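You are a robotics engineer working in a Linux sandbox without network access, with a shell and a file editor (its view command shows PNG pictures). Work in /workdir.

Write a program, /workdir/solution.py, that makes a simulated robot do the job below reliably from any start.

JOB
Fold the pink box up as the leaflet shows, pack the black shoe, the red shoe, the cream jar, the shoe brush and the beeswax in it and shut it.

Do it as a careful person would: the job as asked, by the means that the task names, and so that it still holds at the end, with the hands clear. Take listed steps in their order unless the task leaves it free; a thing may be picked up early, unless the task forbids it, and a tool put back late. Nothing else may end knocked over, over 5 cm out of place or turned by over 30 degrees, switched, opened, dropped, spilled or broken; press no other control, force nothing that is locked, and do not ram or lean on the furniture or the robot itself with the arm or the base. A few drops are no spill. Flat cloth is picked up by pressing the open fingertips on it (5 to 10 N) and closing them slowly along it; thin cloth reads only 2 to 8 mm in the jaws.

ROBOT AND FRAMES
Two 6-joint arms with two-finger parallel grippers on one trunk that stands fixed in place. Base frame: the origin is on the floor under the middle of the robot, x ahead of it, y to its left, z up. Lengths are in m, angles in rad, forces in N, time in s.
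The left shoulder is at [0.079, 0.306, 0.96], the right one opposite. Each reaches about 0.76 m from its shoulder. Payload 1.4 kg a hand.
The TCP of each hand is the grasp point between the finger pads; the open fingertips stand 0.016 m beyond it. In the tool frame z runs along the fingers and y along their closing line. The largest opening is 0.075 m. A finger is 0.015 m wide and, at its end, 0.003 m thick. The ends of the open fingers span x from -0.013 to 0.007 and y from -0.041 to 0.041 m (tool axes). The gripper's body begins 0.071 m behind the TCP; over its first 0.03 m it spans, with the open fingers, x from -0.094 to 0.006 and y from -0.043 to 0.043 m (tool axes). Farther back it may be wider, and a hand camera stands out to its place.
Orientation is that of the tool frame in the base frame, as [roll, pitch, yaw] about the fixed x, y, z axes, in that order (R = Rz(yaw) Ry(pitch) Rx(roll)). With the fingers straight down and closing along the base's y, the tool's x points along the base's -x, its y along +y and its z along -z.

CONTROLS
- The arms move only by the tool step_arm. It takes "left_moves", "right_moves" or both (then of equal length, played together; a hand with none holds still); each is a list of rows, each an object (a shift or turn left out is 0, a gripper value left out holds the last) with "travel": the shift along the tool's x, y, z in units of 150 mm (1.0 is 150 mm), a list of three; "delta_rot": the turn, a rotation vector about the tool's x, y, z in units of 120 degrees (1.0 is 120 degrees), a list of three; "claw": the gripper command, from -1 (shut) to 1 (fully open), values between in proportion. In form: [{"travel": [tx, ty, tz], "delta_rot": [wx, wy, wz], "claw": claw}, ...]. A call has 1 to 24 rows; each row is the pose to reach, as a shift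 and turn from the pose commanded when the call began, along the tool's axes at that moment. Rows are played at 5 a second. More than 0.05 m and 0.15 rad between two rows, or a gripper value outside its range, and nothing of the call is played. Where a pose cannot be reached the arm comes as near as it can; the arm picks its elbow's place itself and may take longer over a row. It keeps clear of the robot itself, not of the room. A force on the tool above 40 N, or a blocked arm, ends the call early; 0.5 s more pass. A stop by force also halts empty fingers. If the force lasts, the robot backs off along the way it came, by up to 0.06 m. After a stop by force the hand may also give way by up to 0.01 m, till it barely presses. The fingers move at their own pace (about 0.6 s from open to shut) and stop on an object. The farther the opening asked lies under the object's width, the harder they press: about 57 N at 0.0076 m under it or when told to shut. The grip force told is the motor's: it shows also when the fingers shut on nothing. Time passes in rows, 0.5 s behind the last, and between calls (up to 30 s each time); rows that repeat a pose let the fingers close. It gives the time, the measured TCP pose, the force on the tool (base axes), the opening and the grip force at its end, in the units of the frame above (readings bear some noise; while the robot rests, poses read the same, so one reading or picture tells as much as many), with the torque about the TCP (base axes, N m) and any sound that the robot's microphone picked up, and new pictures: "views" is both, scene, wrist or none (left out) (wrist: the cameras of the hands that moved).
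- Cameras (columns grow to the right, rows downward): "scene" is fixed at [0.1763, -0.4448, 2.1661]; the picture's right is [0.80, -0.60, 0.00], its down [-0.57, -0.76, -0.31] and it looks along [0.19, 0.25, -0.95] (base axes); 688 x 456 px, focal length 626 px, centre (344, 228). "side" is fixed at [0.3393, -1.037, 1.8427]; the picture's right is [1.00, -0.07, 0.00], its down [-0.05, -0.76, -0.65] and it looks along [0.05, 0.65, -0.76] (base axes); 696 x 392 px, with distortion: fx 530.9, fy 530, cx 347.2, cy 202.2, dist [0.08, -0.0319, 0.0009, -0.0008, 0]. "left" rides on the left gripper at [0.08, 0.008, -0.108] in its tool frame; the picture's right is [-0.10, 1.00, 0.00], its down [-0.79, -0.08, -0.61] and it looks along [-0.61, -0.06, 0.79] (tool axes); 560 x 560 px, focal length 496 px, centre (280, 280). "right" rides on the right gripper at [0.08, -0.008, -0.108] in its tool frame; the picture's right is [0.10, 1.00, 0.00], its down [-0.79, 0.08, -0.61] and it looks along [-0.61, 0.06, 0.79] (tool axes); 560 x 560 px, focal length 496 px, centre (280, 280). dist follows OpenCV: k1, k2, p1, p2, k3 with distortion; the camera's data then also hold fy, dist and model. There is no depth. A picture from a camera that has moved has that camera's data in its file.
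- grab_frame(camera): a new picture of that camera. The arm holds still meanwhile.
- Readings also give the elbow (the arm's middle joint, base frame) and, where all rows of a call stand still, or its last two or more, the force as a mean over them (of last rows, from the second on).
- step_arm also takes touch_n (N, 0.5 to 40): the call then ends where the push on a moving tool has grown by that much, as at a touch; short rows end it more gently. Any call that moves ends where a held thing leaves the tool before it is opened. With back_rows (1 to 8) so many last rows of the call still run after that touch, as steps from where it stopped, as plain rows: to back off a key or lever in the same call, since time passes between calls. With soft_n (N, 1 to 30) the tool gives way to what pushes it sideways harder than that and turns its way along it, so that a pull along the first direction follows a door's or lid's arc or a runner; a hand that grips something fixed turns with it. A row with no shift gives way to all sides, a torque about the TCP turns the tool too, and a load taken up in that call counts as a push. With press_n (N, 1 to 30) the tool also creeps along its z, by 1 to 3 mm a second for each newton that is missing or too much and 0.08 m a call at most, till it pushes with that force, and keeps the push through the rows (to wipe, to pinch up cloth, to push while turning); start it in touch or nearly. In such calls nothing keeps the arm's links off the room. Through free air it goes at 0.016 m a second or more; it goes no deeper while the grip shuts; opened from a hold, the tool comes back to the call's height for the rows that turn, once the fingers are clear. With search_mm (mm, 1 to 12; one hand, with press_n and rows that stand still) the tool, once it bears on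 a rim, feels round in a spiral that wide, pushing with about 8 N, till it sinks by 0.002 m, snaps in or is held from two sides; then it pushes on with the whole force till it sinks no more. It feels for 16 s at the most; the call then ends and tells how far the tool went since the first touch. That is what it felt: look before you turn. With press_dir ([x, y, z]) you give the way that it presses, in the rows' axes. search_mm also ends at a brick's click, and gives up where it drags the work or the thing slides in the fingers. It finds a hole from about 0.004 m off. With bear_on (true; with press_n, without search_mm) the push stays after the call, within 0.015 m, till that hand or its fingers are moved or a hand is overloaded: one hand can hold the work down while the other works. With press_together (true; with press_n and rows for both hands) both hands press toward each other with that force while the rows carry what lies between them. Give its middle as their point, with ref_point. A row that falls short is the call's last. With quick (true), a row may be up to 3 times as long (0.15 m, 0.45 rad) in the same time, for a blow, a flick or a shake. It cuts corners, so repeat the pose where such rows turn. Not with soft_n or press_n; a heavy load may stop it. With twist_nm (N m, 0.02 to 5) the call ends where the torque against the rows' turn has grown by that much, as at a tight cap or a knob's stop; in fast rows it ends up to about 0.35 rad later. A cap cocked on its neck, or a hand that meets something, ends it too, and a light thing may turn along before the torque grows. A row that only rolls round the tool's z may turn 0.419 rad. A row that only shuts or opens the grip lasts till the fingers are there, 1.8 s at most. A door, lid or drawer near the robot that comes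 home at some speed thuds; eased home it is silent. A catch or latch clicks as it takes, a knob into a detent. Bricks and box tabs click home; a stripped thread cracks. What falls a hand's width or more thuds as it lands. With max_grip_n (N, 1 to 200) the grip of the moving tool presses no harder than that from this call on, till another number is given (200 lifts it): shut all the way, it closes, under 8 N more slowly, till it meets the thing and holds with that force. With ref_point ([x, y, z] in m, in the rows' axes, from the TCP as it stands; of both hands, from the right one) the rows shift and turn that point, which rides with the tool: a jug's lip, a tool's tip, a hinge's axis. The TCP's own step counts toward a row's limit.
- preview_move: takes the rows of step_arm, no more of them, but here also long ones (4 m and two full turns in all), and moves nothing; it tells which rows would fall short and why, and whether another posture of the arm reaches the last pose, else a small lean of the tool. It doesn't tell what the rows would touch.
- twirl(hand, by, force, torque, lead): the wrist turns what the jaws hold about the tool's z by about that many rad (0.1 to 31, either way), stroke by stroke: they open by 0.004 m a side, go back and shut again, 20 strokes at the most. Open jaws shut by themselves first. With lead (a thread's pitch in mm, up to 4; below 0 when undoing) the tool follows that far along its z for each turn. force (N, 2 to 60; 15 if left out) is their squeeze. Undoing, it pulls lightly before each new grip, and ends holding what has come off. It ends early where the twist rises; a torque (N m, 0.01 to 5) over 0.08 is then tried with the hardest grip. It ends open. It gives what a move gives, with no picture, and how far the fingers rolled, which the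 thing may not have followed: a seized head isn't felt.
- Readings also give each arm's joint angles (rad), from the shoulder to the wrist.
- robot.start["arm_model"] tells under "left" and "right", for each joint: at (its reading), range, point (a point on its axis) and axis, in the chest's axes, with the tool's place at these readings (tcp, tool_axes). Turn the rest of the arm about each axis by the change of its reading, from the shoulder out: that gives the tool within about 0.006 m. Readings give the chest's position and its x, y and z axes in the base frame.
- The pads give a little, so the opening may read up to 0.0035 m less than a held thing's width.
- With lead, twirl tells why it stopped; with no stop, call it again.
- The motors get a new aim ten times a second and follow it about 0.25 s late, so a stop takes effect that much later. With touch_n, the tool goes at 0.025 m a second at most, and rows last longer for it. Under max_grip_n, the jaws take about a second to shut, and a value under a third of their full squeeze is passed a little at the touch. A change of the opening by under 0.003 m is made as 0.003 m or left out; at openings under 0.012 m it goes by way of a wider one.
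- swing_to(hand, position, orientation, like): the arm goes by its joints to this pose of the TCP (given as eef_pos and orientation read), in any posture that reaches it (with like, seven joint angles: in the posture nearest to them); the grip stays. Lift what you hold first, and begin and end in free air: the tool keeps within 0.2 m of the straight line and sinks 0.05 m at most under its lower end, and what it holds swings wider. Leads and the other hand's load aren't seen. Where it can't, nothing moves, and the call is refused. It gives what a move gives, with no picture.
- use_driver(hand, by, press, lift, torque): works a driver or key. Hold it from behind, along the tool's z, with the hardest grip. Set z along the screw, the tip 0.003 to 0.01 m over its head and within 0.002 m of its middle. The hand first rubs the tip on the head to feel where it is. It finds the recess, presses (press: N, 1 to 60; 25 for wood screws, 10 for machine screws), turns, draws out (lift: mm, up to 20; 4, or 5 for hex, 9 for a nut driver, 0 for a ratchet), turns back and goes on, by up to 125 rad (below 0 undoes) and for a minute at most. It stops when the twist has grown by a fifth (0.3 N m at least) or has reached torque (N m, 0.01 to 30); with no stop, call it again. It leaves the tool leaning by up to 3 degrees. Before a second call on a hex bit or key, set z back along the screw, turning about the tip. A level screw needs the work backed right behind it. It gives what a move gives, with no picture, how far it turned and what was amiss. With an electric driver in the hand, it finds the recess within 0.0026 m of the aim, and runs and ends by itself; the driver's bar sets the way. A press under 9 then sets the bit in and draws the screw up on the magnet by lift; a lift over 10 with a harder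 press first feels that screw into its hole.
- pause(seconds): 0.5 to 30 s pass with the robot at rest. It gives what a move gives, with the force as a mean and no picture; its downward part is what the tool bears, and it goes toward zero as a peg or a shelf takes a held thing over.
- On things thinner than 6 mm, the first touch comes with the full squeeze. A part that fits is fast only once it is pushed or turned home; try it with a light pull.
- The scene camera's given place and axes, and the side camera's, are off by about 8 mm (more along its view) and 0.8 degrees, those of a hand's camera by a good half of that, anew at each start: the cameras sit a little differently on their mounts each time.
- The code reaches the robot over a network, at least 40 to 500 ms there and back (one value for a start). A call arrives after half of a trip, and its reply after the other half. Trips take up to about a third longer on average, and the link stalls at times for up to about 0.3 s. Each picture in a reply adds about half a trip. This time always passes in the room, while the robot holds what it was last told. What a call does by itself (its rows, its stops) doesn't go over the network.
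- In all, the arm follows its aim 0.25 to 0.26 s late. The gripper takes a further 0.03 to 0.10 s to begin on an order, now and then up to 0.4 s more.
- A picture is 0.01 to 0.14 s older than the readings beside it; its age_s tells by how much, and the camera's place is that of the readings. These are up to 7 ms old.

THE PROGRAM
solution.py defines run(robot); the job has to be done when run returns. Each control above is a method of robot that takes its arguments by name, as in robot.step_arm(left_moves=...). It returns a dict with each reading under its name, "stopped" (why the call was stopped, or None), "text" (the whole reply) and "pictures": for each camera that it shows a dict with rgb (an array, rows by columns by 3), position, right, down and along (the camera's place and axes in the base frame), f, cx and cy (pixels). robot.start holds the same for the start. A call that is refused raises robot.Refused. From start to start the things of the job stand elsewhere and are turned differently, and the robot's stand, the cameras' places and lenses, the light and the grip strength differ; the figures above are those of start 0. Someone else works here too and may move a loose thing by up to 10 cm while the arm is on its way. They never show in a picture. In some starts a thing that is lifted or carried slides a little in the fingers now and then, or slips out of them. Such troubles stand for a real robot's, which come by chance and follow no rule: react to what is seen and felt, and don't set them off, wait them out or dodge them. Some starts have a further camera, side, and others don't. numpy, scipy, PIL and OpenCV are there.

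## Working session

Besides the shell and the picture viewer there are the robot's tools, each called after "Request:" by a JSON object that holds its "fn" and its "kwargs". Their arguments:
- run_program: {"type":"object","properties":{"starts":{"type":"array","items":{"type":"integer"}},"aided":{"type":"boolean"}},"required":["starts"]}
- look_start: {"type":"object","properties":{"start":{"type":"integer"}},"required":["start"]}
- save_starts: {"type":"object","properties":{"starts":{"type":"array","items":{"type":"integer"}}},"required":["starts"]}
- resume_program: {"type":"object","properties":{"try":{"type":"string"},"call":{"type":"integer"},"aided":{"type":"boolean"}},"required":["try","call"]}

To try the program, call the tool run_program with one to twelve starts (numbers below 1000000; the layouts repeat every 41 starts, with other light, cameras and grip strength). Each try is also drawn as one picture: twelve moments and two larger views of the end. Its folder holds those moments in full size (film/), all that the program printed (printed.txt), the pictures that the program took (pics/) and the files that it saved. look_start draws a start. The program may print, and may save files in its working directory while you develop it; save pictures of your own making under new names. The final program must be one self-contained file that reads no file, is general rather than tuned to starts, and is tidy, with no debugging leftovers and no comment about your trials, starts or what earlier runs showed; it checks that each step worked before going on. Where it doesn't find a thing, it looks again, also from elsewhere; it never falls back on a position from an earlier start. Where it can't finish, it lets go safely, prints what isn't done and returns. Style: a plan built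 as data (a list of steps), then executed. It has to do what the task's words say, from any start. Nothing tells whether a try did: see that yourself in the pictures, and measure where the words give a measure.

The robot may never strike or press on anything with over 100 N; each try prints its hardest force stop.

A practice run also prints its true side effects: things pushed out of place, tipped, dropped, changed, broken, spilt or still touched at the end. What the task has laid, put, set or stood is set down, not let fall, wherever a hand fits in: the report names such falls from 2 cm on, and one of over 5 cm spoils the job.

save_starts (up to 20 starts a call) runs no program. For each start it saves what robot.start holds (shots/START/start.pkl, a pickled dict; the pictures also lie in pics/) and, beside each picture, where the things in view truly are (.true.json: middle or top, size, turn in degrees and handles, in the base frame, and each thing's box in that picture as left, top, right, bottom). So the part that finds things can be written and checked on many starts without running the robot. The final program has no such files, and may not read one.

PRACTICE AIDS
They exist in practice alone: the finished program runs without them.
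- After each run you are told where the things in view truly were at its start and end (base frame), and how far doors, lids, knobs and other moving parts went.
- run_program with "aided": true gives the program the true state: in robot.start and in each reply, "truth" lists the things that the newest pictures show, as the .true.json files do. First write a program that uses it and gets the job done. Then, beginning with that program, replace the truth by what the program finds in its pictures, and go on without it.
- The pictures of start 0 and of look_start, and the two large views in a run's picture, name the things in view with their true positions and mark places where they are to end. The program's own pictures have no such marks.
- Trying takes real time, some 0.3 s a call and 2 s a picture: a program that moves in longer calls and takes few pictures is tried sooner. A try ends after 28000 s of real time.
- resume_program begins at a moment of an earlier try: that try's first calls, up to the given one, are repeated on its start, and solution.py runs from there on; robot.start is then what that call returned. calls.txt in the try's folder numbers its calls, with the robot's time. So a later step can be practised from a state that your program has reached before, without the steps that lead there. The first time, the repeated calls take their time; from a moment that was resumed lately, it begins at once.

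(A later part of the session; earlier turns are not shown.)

Request:
{"fn": "run_program", "kwargs": {"starts": [85,104,83,91,97,109,116,120], "aided": true}}

```text
start 85: the program ran to its end; ended at 1585 s after 1055 calls; force stops 0; side effects: none; picture: runs/106_start85/film.png
truly, at the start (base frame, m): pink box middle [0.441, -0.044, 0.741], turned 5.0 degrees; black shoe middle [0.668, 0.235, 0.755], turned -164.0 degrees; pink box inside top [0.441, -0.042, 0.743], turned 5.0 degrees; red shoe middle [0.498, 0.294, 0.755], turned -121.0 degrees; cream jar middle [0.452, -0.285, 0.755], turned -104.0 degrees; shoe brush middle [0.581, -0.284, 0.753], turned -113.0 degrees; beeswax middle [0.681, -0.281, 0.751], turned 173.0 degrees; pink box left lid wing middle [0.293, 0.119, 0.741], turned to 0.0 degrees (shut 90.0, open 0.0); red last forepart middle [0.427, -0.53, 0.767], turned -90.0 degrees; green last forepart middle [0.426, -0.615, 0.767], turned -90.0 degrees; pink box left back ear middle [0.292, 0.031, 0.741], turned to 0.0 degrees (shut 90.0, open 0.0); pink box lid middle [0.425, 0.129, 0.741], turned to -0.0 degrees (shut 90.0, open 0.0); pink box lid flap middle [0.417, 0.209, 0.741], turned to 0.0 degrees (shut 90.0, open 0.0); orange last forepart middle [0.426, -0.445, 0.767], turned -90.0 degrees; pink box back wall middle [0.433, 0.045, 0.741], turned to -0.0 degrees (shut 90.0, open 0.0); pink box left side middle [0.3, -0.058, 0.741], turned to 0.0 degrees (shut 90.0, open 0.0)
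truly, at the end (base frame, m): pink box middle [0.429, -0.129, 0.741], turned 150.0 degrees; black shoe middle [0.4, -0.082, 0.758], turned -117.0 degrees; pink box inside top [0.428, -0.13, 0.743], turned 150.0 degrees; red shoe middle [0.372, -0.137, 0.758], turned -120.0 degrees; cream jar middle [0.511, -0.148, 0.758], turned 10.0 degrees; shoe brush middle [0.461, -0.187, 0.756], turned -122.0 degrees; beeswax middle [0.47, -0.128, 0.754], turned -125.0 degrees; red last forepart middle [0.427, -0.53, 0.767], turned -90.0 degrees; green last forepart middle [0.426, -0.615, 0.767], turned -90.0 degrees; orange last forepart middle [0.426, -0.445, 0.767], turned -90.0 degrees; yellow last forepart middle [0.571, -0.53, 0.767], turned -90.0 degrees; blue last forepart middle [0.571, -0.615, 0.767], turned -90.0 degrees
truly, parts that move: pink box left lid wing turns from 90 (shut) to 0 (open) degrees: 0 at the start, 0 to 149.1 on the way, 87.3 at the end; pink box left back ear turns from 90 (shut) to 0 (open) degrees: 0 at the start, -39.4 to 152.3 on the way, 89.3 at the end; pink box lid turns from 90 (shut) to 0 (open) degrees: -0 at the start, -1.6 to 95.7 on the way, 95.7 at the end; pink box lid flap turns from 90 (shut) to 0 (open) degrees: 0 at the start, 0 to 116.5 on the way, 83.8 at the end; pink box back wall turns from 90 (shut) to 0 (open) degrees: -0 at the start, -0.9 to 90.6 on the way, 87.2 at the end; pink box left side turns from 90 (shut) to 0 (open) degrees: 0 at the start, 0 to 150.6 on the way, 89.7 at the end; pink box right lid wing turns from 90 (shut) to 0 (open) degrees: 0 at the start, -0.3 to 149.1 on the way, 87.3 at the end; pink box right back ear turns from 90 (shut) to 0 (open) degrees: 0 at the start, -37 to 148.4 on the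 way, 89.5 at the end
Setback: an arm cannot follow its way
Setback: the right side slipped from the jaws
Setback: the black shoe is not between the jaws
Setback: the black shoe is not where it was
Setback: the black shoe is not where it was
Setback: the black shoe is not where it was
Setback: the lid's flap would not go in
Setback: there is no place for the box at which the arms can go on
Setback: there is no place for the box at which the arms can go on
Setback: there is no place for the box at which the arms can go on
Setback: there is no place for the box at which the arms can go on
Setback: there is no place for the box at which the arms can go on
Setback: there is no place for the box at which the arms can go on
Setback: there is no place for the box at which the arms can go on
Setback: there is no place for the box at which the arms can go on
Not done: shut the lid

start 104: the program ran to its end; ended at 1340 s after 685 calls; force stops 0; side effects: none; picture: runs/106_start104/film.png
truly, at the start (base frame, m): pink box middle [0.398, -0.135, 0.741], turned -166.0 degrees; black shoe middle [0.522, 0.179, 0.755], turned -105.0 degrees; pink box inside top [0.398, -0.137, 0.743], turned -166.0 degrees; red shoe middle [0.352, 0.156, 0.755], turned 172.0 degrees; cream jar middle [0.477, -0.497, 0.755], turned -161.0 degrees; shoe brush middle [0.257, -0.568, 0.753], turned -62.0 degrees; beeswax middle [0.358, -0.461, 0.751], turned -105.0 degrees; orange last forepart middle [0.326, -0.645, 0.767], turned -90.0 degrees; red last forepart middle [0.327, -0.73, 0.767], turned -90.0 degrees; green last forepart middle [0.326, -0.815, 0.767], turned -90.0 degrees; yellow last forepart middle [0.471, -0.73, 0.767], turned -90.0 degrees;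 pink box right lid wing middle [0.312, -0.339, 0.741], turned to 0.0 degrees (shut 90.0, open 0.0); blue last forepart middle [0.471, -0.815, 0.767], turned -90.0 degrees; pink box lid flap middle [0.459, -0.382, 0.741], turned to 0.0 degrees (shut 90.0, open 0.0); pink box inner wall middle [0.365, -0.002, 0.741], turned to 0.0 degrees (shut 90.0, open 0.0); pink box right back ear middle [0.282, -0.256, 0.741], turned to 0.0 degrees (shut 90.0, open 0.0)
truly, at the end (base frame, m): pink box middle [0.435, -0.116, 0.741], turned 149.0 degrees; black shoe middle [0.408, -0.073, 0.758], turned -119.0 degrees; pink box inside top [0.434, -0.118, 0.743], turned 149.0 degrees; red shoe middle [0.381, -0.121, 0.758], turned 60.0 degrees; cream jar middle [0.517, -0.145, 0.758], turned 176.0 degrees; beeswax middle [0.477, -0.12, 0.754], turned -118.0 degrees; orange last forepart middle [0.326, -0.645, 0.767], turned -90.0 degrees; red last forepart middle [0.327, -0.73, 0.767], turned -90.0 degrees; green last forepart middle [0.326, -0.815, 0.767], turned -90.0 degrees; yellow last forepart middle [0.471, -0.73, 0.767], turned -90.0 degrees; blue last forepart middle [0.471, -0.815, 0.767], turned -90.0 degrees
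truly, parts that move: pink box right lid wing turns from 90 (shut) to 0 (open) degrees: 0 at the start, 0 to 149.1 on the way, 87.4 at the end; pink box lid flap turns from 90 (shut) to 0 (open) degrees: 0 at the start, 0 to 117.3 on the way, 83.7 at the end; pink box inner wall turns from 90 (shut) to 0 (open) degrees: 0 at the start, -0.1 to 105 on the way, 100.9 at the end; pink box right back ear turns from 90 (shut) to 0 (open) degrees: 0 at the start, -40.8 to 149.1 on the way, 89.3 at the end; pink box lid turns from 90 (shut) to 0 (open) degrees: 0 at the start, -0.9 to 95.8 on the way, 95.8 at the end; pink box wall top turns from 90 (shut) to 0 (open) degrees: -0 at the start, -0.1 to 98.3 on the way, 77.9 at the end; pink box right front ear turns from 90 (shut) to 0 (open) degrees: 0 at the start, -40.2 to 152.6 on the way, 89.5 at the end; pink box front wall turns from 90 (shut) to 0 (open) degrees: -0 at the start, -0 to 91.2 on the way, 89.4 at the end
Setback: a move was stopped (stopped in row 2 (left hand): the arm was blocked (hand on something outside); the commanded pose is now the measured one)
The box is folded, packed and shut.

start 83: the program ran to its end; ended at 1299 s after 687 calls; force stops 0; side effects: none; picture: runs/106_start83/film.png
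truly, at the start (base frame, m): pink box middle [0.344, -0.223, 0.741], turned 8.0 degrees; black shoe middle [0.405, 0.192, 0.755], turned -87.0 degrees; pink box inside top [0.344, -0.222, 0.743], turned 8.0 degrees; red shoe middle [0.219, 0.231, 0.755], turned 99.0 degrees; cream jar middle [0.224, -0.447, 0.755], turned -135.0 degrees; shoe brush middle [0.493, -0.51, 0.753], turned 10.0 degrees; beeswax middle [0.475, -0.415, 0.751], turned 65.0 degrees; orange last forepart middle [0.276, -0.595, 0.767], turned -90.0 degrees; red last forepart middle [0.277, -0.68, 0.767], turned -90.0 degrees; green last forepart middle [0.276, -0.765, 0.767], turned -90.0 degrees; yellow last forepart middle [0.421, -0.68, 0.767], turned -90.0 degrees; blue last forepart middle [0.421, -0.765, 0.767], turned -90.0 degrees; pink box left front ear middle [0.217, -0.334, 0.741], turned to 0.0 degrees (shut 90.0, open 0.0); pink box inner wall middle [0.364, -0.359, 0.741], turned to 0.0 degrees (shut 90.0, open 0.0); pink box lid flap middle [0.308, 0.029, 0.741], turned to 0.0 degrees (shut 90.0, open 0.0); pink box wall top middle [0.36, -0.336, 0.741], turned to -0.0 degrees (shut 90.0, open 0.0)
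truly, at the end (base frame, m): pink box middle [0.438, -0.092, 0.741], turned 144.0 degrees; black shoe middle [0.42, -0.051, 0.758], turned -127.0 degrees; pink box inside top [0.437, -0.094, 0.743], turned 144.0 degrees; red shoe middle [0.381, -0.094, 0.758], turned -115.0 degrees; cream jar middle [0.516, -0.124, 0.758], turned -4.0 degrees; shoe brush middle [0.466, -0.164, 0.756], turned 54.0 degrees; beeswax middle [0.485, -0.096, 0.754], turned 54.0 degrees; orange last forepart middle [0.276, -0.595, 0.767], turned -90.0 degrees; red last forepart middle [0.277, -0.68, 0.767], turned -90.0 degrees; green last forepart middle [0.276, -0.765, 0.767], turned -90.0 degrees; yellow last forepart middle [0.421, -0.68, 0.767], turned -90.0 degrees; blue last forepart middle [0.421, -0.765, 0.767], turned -90.0 degrees
truly, parts that move: pink box left front ear turns from 90 (shut) to 0 (open) degrees: 0 at the start, -39.7 to 153.2 on the way, 89.5 at the end; pink box inner wall turns from 90 (shut) to 0 (open) degrees: 0 at the start, 0 to 109.9 on the way, 101.6 at the end; pink box lid flap turns from 90 (shut) to 0 (open) degrees: 0 at the start, 0 to 114.8 on the way, 83.6 at the end; pink box wall top turns from 90 (shut) to 0 (open) degrees: -0 at the start, -0.2 to 98.5 on the way, 77.2 at the end; pink box front wall turns from 90 (shut) to 0 (open) degrees: -0 at the start, -0.1 to 91.4 on the way, 89.4 at the end; pink box right lid wing turns from 90 (shut) to 0 (open) degrees: 0 at the start, -0.2 to 149.3 on the way, 87.3 at the end; pink box lid turns from 90 (shut) to 0 (open) degrees: -0 at the start, -1.3 to 95.9 on the way, 95.8 at the end; pink box back wall turns from 90 (shut) to 0 (open) degrees: -0 at the start, -2.1 to 90.6 on the way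, 87.1 at the end
The box is folded, packed and shut.

start 91: the program ran to its end; ended at 450 s after 291 calls; force stops 0; side effects: none; picture: runs/106_start91/film.png
truly, at the start (base frame, m): pink box middle [0.335, -0.152, 0.741], turned -16.0 degrees; black shoe middle [0.217, 0.212, 0.755], turned 11.0 degrees; pink box inside top [0.335, -0.151, 0.743], turned -16.0 degrees; red shoe middle [0.358, 0.228, 0.755], turned -77.0 degrees; cream jar middle [0.243, -0.359, 0.755], turned 52.0 degrees; shoe brush middle [0.33, -0.414, 0.753], turned -164.0 degrees; beeswax middle [0.479, -0.36, 0.751], turned 32.0 degrees; pink box left back ear middle [0.222, -0.028, 0.741], turned to 0.0 degrees (shut 90.0, open 0.0); pink box left lid wing middle [0.255, 0.054, 0.741], turned to 0.0 degrees (shut 90.0, open 0.0); pink box back wall middle [0.359, -0.066, 0.741], turned to -0.0 degrees (shut 90.0, open 0.0); pink box inner wall middle [0.298, -0.284, 0.741], turned to 0.0 degrees (shut 90.0, open 0.0); pink box left side middle [0.198, -0.114, 0.741], turned to 0.0 degrees (shut 90.0, open 0.0); pink box lid middle [0.382, 0.016, 0.741], turned to -0.0 degrees (shut 90.0, open 0.0); pink box wall top middle [0.304, -0.262, 0.741], turned to -0.0 degrees (shut 90.0, open 0.0); pink box front wall middle [0.31, -0.239, 0.741], turned to -0.0 degrees (shut 90.0, open 0.0); orange last forepart middle [0.276, -0.545, 0.767], turned -90.0 degrees
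truly, at the end (base frame, m): pink box middle [0.36, -0.077, 0.741], turned 37.0 degrees; black shoe middle [0.334, 0.322, 0.755], turned 90.0 degrees; pink box inside top [0.359, -0.076, 0.743], turned 37.0 degrees; red shoe middle [0.511, 0.319, 0.755], turned -93.0 degrees; cream jar middle [0.243, -0.359, 0.755], turned 52.0 degrees; shoe brush middle [0.33, -0.414, 0.753], turned -164.0 degrees; beeswax middle [0.479, -0.36, 0.751], turned 32.0 degrees; orange last forepart middle [0.276, -0.545, 0.767], turned -90.0 degrees; red last forepart middle [0.277, -0.63, 0.767], turned -90.0 degrees; green last forepart middle [0.276, -0.715, 0.767], turned -90.0 degrees; yellow last forepart middle [0.421, -0.63, 0.767], turned -90.0 degrees; blue last forepart middle [0.421, -0.715, 0.767], turned -90.0 degrees; pink box left front ear middle [0.306, -0.232, 0.756], turned to 0.3 degrees (shut 90.0, open 0.0)
truly, parts that move: pink box left back ear turns from 90 (shut) to 0 (open) degrees: 0 at the start, 0 to 0.3 on the way, 0.3 at the end; pink box left lid wing turns from 90 (shut) to 0 (open) degrees: 0 at the start, 0 to 0.3 on the way, 0.2 at the end; pink box back wall turns from 90 (shut) to 0 (open) degrees: -0 at the start, -0 to 0.1 on the way, -0 at the end; pink box inner wall turns from 90 (shut) to 0 (open) degrees: 0 at the start, 0 to 0.2 on the way, 0.1 at the end; pink box left side turns from 90 (shut) to 0 (open) degrees: 0 at the start, 0 to 89.7 on the way, 44.1 at the end; pink box lid turns from 90 (shut) to 0 (open) degrees: -0 at the start, -0.1 to 0.1 on the way, 0 at the end; pink box wall top turns from 90 (shut) to 0 (open) degrees: -0 at the start, -0.1 to -0 on the way, -0 at the end; pink box front wall turns from 90 (shut)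 to 0 (open) degrees: -0 at the start, -0 to 0.2 on the way, 0.2 at the end
Setback: an arm cannot follow its way
Setback: there is no place for the box at which the arms can go on
Setback: there is no place for the box at which the arms can go on
Setback: there is no place for the box at which the arms can go on
Setback: there is no place for the box at which the arms can go on
Setback: there is no place for the box at which the arms can go on
Setback: there is no place for the box at which the arms can go on
Setback: there is no place for the box at which the arms can go on
Setback: there is no place for the box at which the arms can go on
Not done: fold up the sides; fold the four ears in; fold the front wall up, over and into its slots; raise the back wall with the lid; fold the lid's wings in; fold the lid's flap in; pack the things; shut the lid

start 97: the program ran to its end; ended at 1458 s after 916 calls; force stops 0; side effects: none; picture: runs/106_start97/film.png
truly, at the start (base frame, m): pink box middle [0.396, -0.103, 0.741], turned -149.0 degrees; black shoe middle [0.38, 0.142, 0.755], turned 95.0 degrees; pink box inside top [0.397, -0.104, 0.743], turned -149.0 degrees; red shoe middle [0.357, 0.259, 0.755], turned -63.0 degrees; cream jar middle [0.305, -0.38, 0.755], turned -127.0 degrees; shoe brush middle [0.514, -0.509, 0.753], turned 149.0 degrees; beeswax middle [0.519, -0.403, 0.751], turned -89.0 degrees; pink box inner wall middle [0.326, 0.015, 0.741], turned to 0.0 degrees (shut 90.0, open 0.0); pink box wall top middle [0.338, -0.005, 0.741], turned to -0.0 degrees (shut 90.0, open 0.0); pink box front wall middle [0.35, -0.025, 0.741], turned to -0.0 degrees (shut 90.0, open 0.0); pink box right front ear middle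 [0.227, -0.096, 0.741], turned to 0.0 degrees (shut 90.0, open 0.0); orange last forepart middle [0.326, -0.545, 0.767], turned -90.0 degrees; pink box left front ear middle [0.472, 0.048, 0.741], turned to 0.0 degrees (shut 90.0, open 0.0); red last forepart middle [0.327, -0.63, 0.767], turned -90.0 degrees; pink box right side middle [0.273, -0.175, 0.741], turned to 0.0 degrees (shut 90.0, open 0.0); pink box left side middle [0.518, -0.03, 0.741], turned to 0.0 degrees (shut 90.0, open 0.0)
truly, at the end (base frame, m): pink box middle [0.3, -0.025, 0.741], turned -1.0 degrees; black shoe middle [0.35, -0.046, 0.758], turned 89.0 degrees; pink box inside top [0.3, -0.023, 0.743], turned -1.0 degrees; red shoe middle [0.349, 0.007, 0.758], turned -94.0 degrees; cream jar middle [0.214, -0.044, 0.758], turned -116.0 degrees; shoe brush middle [0.24, 0.015, 0.756], turned -97.0 degrees; beeswax middle [0.264, -0.045, 0.754], turned -83.0 degrees; orange last forepart middle [0.326, -0.545, 0.767], turned -90.0 degrees; red last forepart middle [0.327, -0.63, 0.767], turned -90.0 degrees; green last forepart middle [0.326, -0.715, 0.767], turned -90.0 degrees; yellow last forepart middle [0.471, -0.63, 0.767], turned -90.0 degrees; blue last forepart middle [0.471, -0.715, 0.767], turned -90.0 degrees
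truly, parts that move: pink box inner wall turns from 90 (shut) to 0 (open) degrees: 0 at the start, -0.1 to 111.9 on the way, 104.5 at the end; pink box wall top turns from 90 (shut) to 0 (open) degrees: -0 at the start, -0.2 to 97.6 on the way, 74.1 at the end; pink box front wall turns from 90 (shut) to 0 (open) degrees: -0 at the start, -5.5 to 91.6 on the way, 89.6 at the end; pink box right front ear turns from 90 (shut) to 0 (open) degrees: 0 at the start, -38.9 to 152.7 on the way, 89.5 at the end; pink box left front ear turns from 90 (shut) to 0 (open) degrees: 0 at the start, -42.1 to 153 on the way, 89.5 at the end; pink box right side turns from 90 (shut) to 0 (open) degrees: 0 at the start, 0 to 150.6 on the way, 89.6 at the end; pink box left side turns from 90 (shut) to 0 (open) degrees: 0 at the start, 0 to 151.4 on the way, 89.8 at the end; pink box right lid wing turns from 90 (shut) to 0 (open) degrees: 0 at the start, -0.1 to 149.1 on the way, 87 at the end
Setback: the right side slipped from the jaws
Setback: the lid's flap would not go in
The box is folded, packed and shut.

start 109: the program ran to its end; ended at 1694 s after 963 calls; force stops 0; side effects: none; picture: runs/106_start109/film.png
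truly, at the start (base frame, m): pink box middle [0.433, -0.149, 0.741], turned 2.0 degrees; black shoe middle [0.547, 0.253, 0.755], turned -51.0 degrees; pink box inside top [0.433, -0.147, 0.743], turned 2.0 degrees; red shoe middle [0.388, 0.252, 0.755], turned -85.0 degrees; cream jar middle [0.398, -0.382, 0.755], turned -114.0 degrees; shoe brush middle [0.559, -0.38, 0.753], turned -95.0 degrees; beeswax middle [0.304, -0.345, 0.751], turned -36.0 degrees; pink box left lid wing middle [0.294, 0.023, 0.741], turned to 0.0 degrees (shut 90.0, open 0.0); pink box left back ear middle [0.288, -0.066, 0.741], turned to 0.0 degrees (shut 90.0, open 0.0); pink box lid middle [0.426, 0.025, 0.741], turned to -0.0 degrees (shut 90.0, open 0.0); pink box left front ear middle [0.295, -0.246, 0.741], turned to 0.0 degrees (shut 90.0, open 0.0); pink box left side middle [0.291, -0.155, 0.741], turned to 0.0 degrees (shut 90.0, open 0.0); pink box lid flap middle [0.423, 0.105, 0.741], turned to 0.0 degrees (shut 90.0, open 0.0); pink box back wall middle [0.429, -0.059, 0.741], turned to -0.0 degrees (shut 90.0, open 0.0); pink box front wall middle [0.437, -0.239, 0.741], turned to -0.0 degrees (shut 90.0, open 0.0); pink box wall top middle [0.438, -0.262, 0.741], turned to -0.0 degrees (shut 90.0, open 0.0)
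truly, at the end (base frame, m): pink box middle [0.337, 0.002, 0.741], turned -1.0 degrees; black shoe middle [0.382, -0.029, 0.758], turned -77.0 degrees; pink box inside top [0.337, 0.003, 0.743], turned -1.0 degrees; red shoe middle [0.389, 0.024, 0.758], turned -90.0 degrees; shoe brush middle [0.279, 0.035, 0.756], turned -90.0 degrees; beeswax middle [0.298, -0.017, 0.754], turned -88.0 degrees; red last forepart middle [0.377, -0.58, 0.767], turned -90.0 degrees; orange last forepart middle [0.376, -0.495, 0.767], turned -90.0 degrees; green last forepart middle [0.376, -0.665, 0.767], turned -90.0 degrees; yellow last forepart middle [0.521, -0.58, 0.767], turned -90.0 degrees; blue last forepart middle [0.521, -0.665, 0.767], turned -90.0 degrees
truly, parts that move: pink box left lid wing turns from 90 (shut) to 0 (open) degrees: 0 at the start, -0.5 to 149.3 on the way, 87.4 at the end; pink box left back ear turns from 90 (shut) to 0 (open) degrees: 0 at the start, -40.1 to 152.2 on the way, 89.3 at the end; pink box lid turns from 90 (shut) to 0 (open) degrees: -0 at the start, -0.8 to 95.8 on the way, 95.8 at the end; pink box left front ear turns from 90 (shut) to 0 (open) degrees: 0 at the start, -39.6 to 152.4 on the way, 89.5 at the end; pink box left side turns from 90 (shut) to 0 (open) degrees: 0 at the start, 0 to 150.8 on the way, 89.8 at the end; pink box lid flap turns from 90 (shut) to 0 (open) degrees: 0 at the start, 0 to 117.3 on the way, 83.7 at the end; pink box back wall turns from 90 (shut) to 0 (open) degrees: -0 at the start, -2 to 90.6 on the way, 87.1 at the end; pink box front wall turns from 90 (shut) to 0 (open) degrees: -0 at the start, -0.1 to 91.6 on the way, 89.5 at the end
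Setback: the black shoe is not where it was
Setback: the black shoe is not where it was
Setback: the black shoe is not where it was
Setback: the black shoe is not where it was
Setback: the red shoe did not come down to its place
Setback: the red shoe did not come down to its place
Setback: the black shoe is not where it was
Setback: the black shoe is not where it was
Setback: the fingers did not hook over the lid's rim
Setback: the lid's flap would not go in
The box is folded, packed and shut.

start 116: the program ran to its end; ended at 1222 s after 652 calls; force stops 0; side effects: none; picture: runs/106_start116/film.png
truly, at the start (base frame, m): pink box middle [0.398, 0.01, 0.741], turned 166.0 degrees; black shoe middle [0.276, 0.264, 0.755], turned -22.0 degrees; pink box inside top [0.398, 0.009, 0.743], turned 166.0 degrees; red shoe middle [0.434, 0.251, 0.755], turned -53.0 degrees; cream jar middle [0.295, -0.428, 0.755], turned -13.0 degrees; shoe brush middle [0.391, -0.445, 0.753], turned -150.0 degrees; beeswax middle [0.298, -0.35, 0.751], turned 57.0 degrees; pink box lid flap middle [0.336, -0.236, 0.741], turned to 0.0 degrees (shut 90.0, open 0.0); pink box lid middle [0.355, -0.159, 0.741], turned to 0.0 degrees (shut 90.0, open 0.0); pink box left lid wing middle [0.483, -0.194, 0.741], turned to 0.0 degrees (shut 90.0, open 0.0); pink box right lid wing middle [0.227, -0.128, 0.741], turned to 0.0 degrees (shut 90.0, open 0.0); pink box back wall middle [0.376, -0.077, 0.741], turned to -0.0 degrees (shut 90.0, open 0.0); pink box left back ear middle [0.514, -0.111, 0.741], turned to 0.0 degrees (shut 90.0, open 0.0); orange last forepart middle [0.326, -0.545, 0.767], turned -90.0 degrees; pink box right back ear middle [0.239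, -0.041, 0.741], turned to 0.0 degrees (shut 90.0, open 0.0); pink box inner wall middle [0.432, 0.143, 0.741], turned to 0.0 degrees (shut 90.0, open 0.0)
truly, at the end (base frame, m): pink box middle [0.402, 0.075, 0.741], turned 31.0 degrees; black shoe middle [0.451, 0.076, 0.758], turned 120.0 degrees; pink box inside top [0.401, 0.077, 0.743], turned 31.0 degrees; red shoe middle [0.421, 0.13, 0.758], turned 121.0 degrees; cream jar middle [0.339, 0.02, 0.758], turned 98.0 degrees; shoe brush middle [0.33, 0.081, 0.756], turned -58.0 degrees; beeswax middle [0.379, 0.042, 0.754], turned -73.0 degrees; orange last forepart middle [0.326, -0.545, 0.767], turned -90.0 degrees; red last forepart middle [0.327, -0.63, 0.767], turned -90.0 degrees; green last forepart middle [0.326, -0.715, 0.767], turned -90.0 degrees; yellow last forepart middle [0.471, -0.63, 0.767], turned -90.0 degrees; blue last forepart middle [0.471, -0.715, 0.767], turned -90.0 degrees
truly, parts that move: pink box lid flap turns from 90 (shut) to 0 (open) degrees: 0 at the start, 0 to 116 on the way, 83.7 at the end; pink box lid turns from 90 (shut) to 0 (open) degrees: 0 at the start, -2.7 to 95.8 on the way, 95.8 at the end; pink box left lid wing turns from 90 (shut) to 0 (open) degrees: 0 at the start, 0 to 148.6 on the way, 87.4 at the end; pink box right lid wing turns from 90 (shut) to 0 (open) degrees: 0 at the start, -0.1 to 150.2 on the way, 87.9 at the end; pink box back wall turns from 90 (shut) to 0 (open) degrees: -0 at the start, -0.6 to 90.6 on the way, 87.1 at the end; pink box left back ear turns from 90 (shut) to 0 (open) degrees: 0 at the start, -38.5 to 152.4 on the way, 89.3 at the end; pink box right back ear turns from 90 (shut) to 0 (open) degrees: 0 at the start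, -30 to 152.9 on the way, 89.4 at the end; pink box inner wall turns from 90 (shut) to 0 (open) degrees: 0 at the start, -0.1 to 108.7 on the way, 103.3 at the end
Setback: the cream jar is not where it was
The box is folded, packed and shut.

start 120: the program ran to its end; ended at 1816 s after 956 calls; force stops 0; side effects: none; picture: runs/106_start120/film.png
truly, at the start (base frame, m): pink box middle [0.474, -0.204, 0.741], turned 1.0 degrees; black shoe middle [0.521, 0.165, 0.755], turned -112.0 degrees; pink box inside top [0.474, -0.202, 0.743], turned 1.0 degrees; red shoe middle [0.581, 0.286, 0.755], turned -69.0 degrees; cream jar middle [0.384, -0.468, 0.755], turned -64.0 degrees; shoe brush middle [0.69, -0.385, 0.753], turned -152.0 degrees; beeswax middle [0.567, -0.405, 0.751], turned -172.0 degrees; pink box left front ear middle [0.333, -0.297, 0.741], turned to 0.0 degrees (shut 90.0, open 0.0); pink box left side middle [0.332, -0.205, 0.741], turned to 0.0 degrees (shut 90.0, open 0.0); pink box left back ear middle [0.331, -0.116, 0.741], turned to 0.0 degrees (shut 90.0, open 0.0); pink box front wall middle [0.475, -0.293, 0.741], turned to -0.0 degrees (shut 90.0, open 0.0); pink box wall top middle [0.475, -0.317, 0.741], turned to -0.0 degrees (shut 90.0, open 0.0); pink box inner wall middle [0.475, -0.34, 0.741], turned to 0.0 degrees (shut 90.0, open 0.0); pink box back wall middle [0.473, -0.114, 0.741], turned to -0.0 degrees (shut 90.0, open 0.0); pink box left lid wing middle [0.339, -0.028, 0.741], turned to 0.0 degrees (shut 90.0, open 0.0); pink box lid middle [0.472, -0.029, 0.741], turned to -0.0 degrees (shut 90.0, open 0.0)
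truly, at the end (base frame, m): pink box middle [0.428, -0.137, 0.741], turned 142.0 degrees; black shoe middle [0.41, -0.093, 0.758], turned -127.0 degrees; pink box inside top [0.427, -0.138, 0.743], turned 142.0 degrees; cream jar middle [0.505, -0.172, 0.758], turned -77.0 degrees; shoe brush middle [0.453, -0.21, 0.756], turned 53.0 degrees; beeswax middle [0.47, -0.143, 0.754], turned -122.0 degrees; orange last forepart middle [0.426, -0.595, 0.767], turned -90.0 degrees; red last forepart middle [0.427, -0.68, 0.767], turned -90.0 degrees; green last forepart middle [0.426, -0.765, 0.767], turned -90.0 degrees; yellow last forepart middle [0.571, -0.68, 0.767], turned -90.0 degrees
truly, parts that move: pink box left front ear turns from 90 (shut) to 0 (open) degrees: 0 at the start, -27.2 to 153.1 on the way, 89.5 at the end; pink box left side turns from 90 (shut) to 0 (open) degrees: 0 at the start, -0.1 to 147.2 on the way, 88.5 at the end; pink box left back ear turns from 90 (shut) to 0 (open) degrees: 0 at the start, -27.7 to 152.4 on the way, 89.4 at the end; pink box front wall turns from 90 (shut) to 0 (open) degrees: -0 at the start, -0.1 to 91.4 on the way, 89.5 at the end; pink box wall top turns from 90 (shut) to 0 (open) degrees: -0 at the start, -0.3 to 98.4 on the way, 76.1 at the end; pink box inner wall turns from 90 (shut) to 0 (open) degrees: 0 at the start, -0.4 to 108.8 on the way, 102.6 at the end; pink box back wall turns from 90 (shut) to 0 (open) degrees: -0 at the start, -2 to 90.6 on the way, 87.1 at the end; pink box left lid wing turns from 90 (shut) to 0 (open) degrees: 0 at the start, -0.2 to 149 on the way, 87.3 at the end
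Setback: there is no place to put the black shoe aside
Setback: the fingers did not get under the lid
Setback: the shoe brush did not come down to its place
The box is folded, packed and shut.
```

```bash
cd /workdir; ls runs | tail -8; sort -n v/alldry.txt | grep -v "setbacks 0" | sed 's/The box is folded, packed and shut./ok/' | cut -c1-100
```

```text
106_start104
106_start109
106_start116
106_start120
106_start83
106_start85
106_start91
106_start97
9 ok | calls 470 cpu 27 legs 11 aside 2 setbacks 1 long 0 scores 20 15 14 14 22 19 22 16 13 22 13 13
37 Not done: pack the things; shut the lid | calls 392 cpu 47 legs 8 aside 3 setbacks 10 long 0 scor
```

```bash
cd /workdir; mkdir -p old; cp -r src old/src13; python3 summ.py 106 3 | cut -c1-220 | head -120; wc -l src/*.py
```

```text
##### 106_start104 legs 9 aside 2 The box is folded, packed and shut.
right side score 15 at [ 372.4 -118.6  120.7] SideStroke l{sense-1, along0, pitch20} Hold r{}
      126 10 tip [40.9  4.8] P [-10.7   0.3   2.1] g75.1/2 SL39 SR7
      127 14 tip [40.2  8.4] P [-10.8   0.4   2.3] g75.1/2 SL39 SR12
      !! 128 stopped in row 2 (left hand): the arm was blocked (hand on something outside); the commanded pose is now the measured one
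 -> 75 a move was stopped (stopped in row 2 (left hand): the arm was blocked (hand on something outside); the commande
##### 106_start109 legs 15 aside 24 The box is folded, packed and shut.
black shoe score 12 at [428.7 -18.3  15.7] Grasp l{}(0, 0, 22) c12 Grasp l{}(0, 0, 22) c7
    == aside black shoe 8 left [556. 249.  39.] [458. 365.   0.]
    == aside red shoe 11 left [397. 250.   4.] [508. 365.   0.]
      look black shoe 0.65 [-24.  -1.   4.] 65
 -> 334 the black shoe is not where it was
black shoe score 12 at [428.5 -18.   15.7] Grasp l{}(0, 0, 22) c12 Grasp l{}(0, 0, 22) c7
    == aside black shoe 8 left [556. 249.  38.] [458. 365.   0.]
    == aside red shoe 11 left [397. 250.   4.] [508. 365.   0.]
      look black shoe 0.66 [-23.   0.   3.] 65
 -> 342 the black shoe is not where it was
black shoe score 12 at [462.4  -5.3  14.8] Grasp l{}(0, 15, 0) c13 Grasp l{}(0, 15, 0) c5
    == aside black shoe 7 left [556. 249.  38.] [333. 365.   0.]
    == aside red shoe 11 left [397. 250.   4.] [508. 365.   0.]
      look black shoe 0.35 [-24.   2.  -6.] 65
 -> 360 the black shoe is not where it was
black shoe score 12 at [462.2  -4.9  14.8] Grasp l{}(0, 0, 0) c8 Grasp l{}(0, 0, 0) c4
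    == aside black shoe 11 left [532. 251.  32.] [483. 365.   0.]
    == aside red shoe 11 left [397. 250.   4.] [508. 365.   0.]
      look black shoe 0.15 [ 23.   8. -13.] 66
 -> 368 the black shoe is not where it was
red shoe score 15 at [502.8  -5.3  15.4] Grasp l{}(0, -30, 0) c7 Grasp l{}(0, -30, 0) c6
      look red shoe 0.41 [  0.  -10.  -18.8] 31
      619 down miss [-0.4  0.9  0.3] P [-0.2 -0.3 -0.2] g39.2/16 BW32 WL87 WR88 FLAP68
      look red shoe 0.57 [ 0.  0. -2.] 52
 -> 392 the red shoe did not come down to its place
red shoe score 15 at [503.   -5.7  15.4] Grasp l{}(0, -30, 0) c7 Grasp l{}(0, -30, 0) c6
      look red shoe 0.40 [  2.  -10.  -19.2] 31
      649 down miss [5.5 0.9 5.7] P [ 1.4 -0.6 -4.4] g35.6/16 BW32 WL87 WR88 FLAP68
      look red shoe 0.63 [ 8. -1.  0.] 52
 -> 407 the red shoe did not come down to its place
black shoe score 12 at [390.7 -21.2  14.7] Grasp l{}(0, 0, 0) c8 Grasp l{}(0, 0, 0) c4
      survey [390.7 -21.2  14.7] SL93 FR95 FW90 WT80 IW100 BW21 LID19 WL93 WR94 FLAP71 | 383 -13 z741 yaw15 t0 FLAP68 missing [] bla[ 8 -4] cre[
    == aside black shoe 12 left [555. 249.  39.] [483. 365.   0.]
      look black shoe 0.67 [-22.   0.   2.] 65
 -> 458 the black shoe is not where it was
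black shoe score 12 at [390.4 -21.1  14.7] Grasp l{}(0, 0, 0) c8 Grasp l{}(0, 0, 0) c4
      survey [390.4 -21.1  14.7] SL93 FR95 FW90 WT80 IW100 BW21 LID19 WL93 WR94 FLAP71 | 383 -13 z741 yaw15 t0 FLAP68 missing [] bla[ 9 -3] cre[
    == aside black shoe 12 left [556. 250.  39.] [483. 365.   0.]
      look black shoe 0.66 [-23.  -1.   2.] 65
 -> 465 the black shoe is not where it was
lid score 16 at [341.4  -3.5  -0.4] Sweep l{} Pinch r{} Sweep l{} Sweep l{} Shoehorn r{sense1, along0, pitch0}
      791 hold miss [1.5 1.4 2.3] P [-0.4  0.  -0.6] g8.4/56 FW90 WT75 IW106 WL87 FLAP68
      check ['left', 'right'] True [1.7 0.2]
      797 hooked miss [-2.9  1.8 -6.1] P [ 0.  -0.7 -2.4] g49.8/0 FW90 WT75 IW106 BW91 LID13 WR88 FLAP68
 -> 506 the fingers did not hook over the lid's rim
lid score 16 at [340.7  -1.3  -0.5] Sweep l{} Pinch r{} Sweep l{} Sweep l{} Shoehorn r{sense1, along0, pitch0}
      945 ('A', 22, '-12.2 4.2') miss [-6.8 -3.1 -5.6] P [ 0.1 -0.1 -0. ] g49.8/0 FW90 WT74 IW104 BW87 LID96 FLAP84
      945    B tip [-31.2  59.7] P [ 0.3 -0.   0.3] g60.0/0 FW90 WT74 IW104 BW87 LID96 FLAP84
      946 ('out', False) miss [-6.8 -3.2 -5.7] P [ 0.  -0.   0.1] g49.8/0 FW90 WT74 IW104 BW87 LID96 WL87 FLAP84
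 -> 730 the lid's flap would not go in
##### 106_start116 legs 8 aside 1 The box is folded, packed and shut.
cream jar score 17 at [468.1 -42.   90.4] Grasp r{}(0, -15, 0) c2 Grasp r{}(0, -15, 0) c5
      survey [468.1 -42.   90.4] SL93 BL93 FW90 WT80 IW100 BW29 LID3 WL93 WR94 FLAP69 | 469 -39 z741 yaw91 t0  missing [] bla[ 2 -1] cre[-2 -2] 
      look cream jar 0.76 [ 2. -2.  8.] 64
      look cream jar 0.09 [36. 30.  2.] 53
 -> 302 the cream jar is not where it was
##### 106_start120 legs 18 aside 10 The box is folded, packed and shut.
right back ear score 16 at [441.8  44.5  30.2] Grip l{pitch-90, sense1, ahead0} Hold r{}
      look red shoe 0.38 [-4.  2. 39.] 16
      430 down miss [1.3 0.3 2.2] P [ 0.3 -0.3 -0.6] g40.3/17 
      look red shoe 0.48 [  -3.    2. -169.] 40
 -> 245 there is no place to put the black shoe aside
back wall score 22 at [401.   45.3  15.3] LidStroke l{sense-1, along-60, pitch0} Pinch r{}
      520 tilt miss [-1.  -1.  -0.7] P [0.  0.  0.3] g8.6/50 FW90 WT80 IW100
      523 under tip [192.5   6.1] P [ 1.1 -0.   1.8] g0.0/39 FW90 WT80 IW100
      524 34 tip [164.6  93.3] P [-0.6  0.2  1.7] g0.0/39 FW90 WT80 IW100 LID10
 -> 298 the fingers did not get under the lid
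shoe brush score 12 at [440.1 -99.6 148.7] Grasp r{}(0, -45, 0) c12 Grasp r{}(0, -45, 0) c8
      look shoe brush 0.39 [ 3.  -5.  15.1] 16
      776 down miss [2.6 0.4 4. ] P [ 1.  -0.3 -0.9] g27.7/20 BW31 WL87
      look shoe brush 0.88 [0. 4. 4.] 40
 -> 434 the shoe brush did not come down to its place
##### 106_start83 legs 12 aside 2 The box is folded, packed and shut.
##### 106_start85 legs 14 aside 35 Not done: shut the lid
right side score 14 at [392.  133.6  73.2] SideStroke l{sense-1, along0, pitch0} Hold r{}
      177 anch tip [40.1 -1.5] P [-7.2  0.1 -2. ] g74.9/0 FL-19 BL-19
      !! 178 left hand out of reach, approached as far as the arm can: row 17 (row 17: the arm would meet the other arm; short by 0.004 m and 0.
      !! 179 left hand out of reach, approached as far as the arm can: row 2 (row 2: the arm would meet the other arm; short by 0.004 m and 0.01
 -> 104 an arm cannot follow its way
right side score 14 at [392.1 131.3  73.2] Clamp l{sense-1, along0, pitch0}
      squeezed 3.3
      squeezed 4.0
      !! 242 stopped in row 9 (left hand): the held thing left the tool; the commanded pose is now the measured one
 -> 135 the right side slipped from the jaws
black shoe score 12 at [434.1 -29.3 165. ] Grasp l{}(0, -45, 0) c12 Grasp l{}(0, -45, 0) c8
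      look black shoe 0.53 [ 1.  7. -2.] 51
      638 astride miss [-1.7  1.7 -2.3] P [-0.2  0.2  0.1] g74.9/0 FW90 WT76 IW103
      639 gripped miss [-0.5  1.5 -2.3] P [-0.5  0.6  0.3] g35.0/16 FW90 WT76 IW103
 -> 373 the black shoe is not between the jaws
black shoe score 12 at [434.3 -29.1 164.9] Grasp l{}(0, -45, 0) c4 Grasp l{}(0, -45, 0) c8
    == aside shoe brush 8 right [ 587. -277.  157.] [ 325. -425.   90.]
    == aside beeswax 8 right [ 687. -272.   -4.] [ 325. -400.   60.]
      look black shoe 0.27 [13. -3.  9.] 55
 -> 383 the black shoe is not where it was
black shoe score 12 at [475.4  -8.1 165.6] Grasp l{}(0, -45, 0) c4 Grasp l{}(0, -45, 0) c8
    == aside shoe brush 12 right [ 588. -277.  157.] [ 325. -400.   90.]
    == aside beeswax 8 right [ 688. -272.   -4.] [ 325. -400.   60.]
      look black shoe 0.28 [12. -1.  5.] 55
 -> 404 the black shoe is not where it was
black shoe score 14 at [475.3  -9.2 165.5] Grasp l{}(0, 0, 0) c0 Grasp l{}(0, 0, 0) c4
    == aside beeswax 8 right [ 688. -272.   -4.] [ 325. -400.   60.]
      look black shoe 0.44 [ 1.  3. -2.] 77
      look black shoe 0.12 [ -8. -36. -69.] 64
 -> 426 the black shoe is not where it was
lid score 13 at [ 434.7 -127.2  149.7] Sweep r{} Pinch l{} Sweep r{} Sweep r{} Shoehorn l{sense-1, along0, pitch-20}
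      1028 ('A', 22, '-9.1 4.2') miss [-1.9  5.9 -3.9] P [-0.4 -0.8  0.6] g49.5/0 FW90 WT74 IW105 BW87 LID96 FLAP84
      1028    B tip [-40.   54.6] P [0.9 0.6 0.7] g60.1/0 FW90 WT74 IW105 BW87 LID96 FLAP84
      1029 ('out', False) miss [-1.9  6.  -3.9] P [-0.4 -0.8  0.6] g49.5/0 FW90 WT74 IW105 BW87 LID96 FLAP84
 -> 725 the lid's flap would not go in
lid score 13 at [ 434.7 -127.2  149.7] Sweep r{} Pinch l{} Sweep r{} Sweep r{} Shoehorn l{sense-1, along0, pitch-20}
      1029 ('out', False) miss [-1.9  6.  -3.9] P [-0.4 -0.8  0.6] g49.5/0 FW90 WT74 IW105 BW87 LID96 FLAP84
    Setback: the lid's flap would not go in
      survey [ 433.4 -126.7  150.2] SR93 FW90 WT80 IW100 BW95 LID77 WL94 WR92 FLAP76 | 429 -129 z741 yaw150 t0  missing [] red[9 5] cre[ 4 -1] b
   256 src/a_geom.py
    98 src/b_box.py
   220 src/c_arm.py
   295 src/d_see.py
   126 src/d_things.py
   217 src/e_start.py
   180 src/f_plan.py
   410 src/g_fold.py
   212 src/h_pack.py
   168 src/i_move.py
   172 src/j_shut.py
   182 src/k_run.py
  2536 total
```

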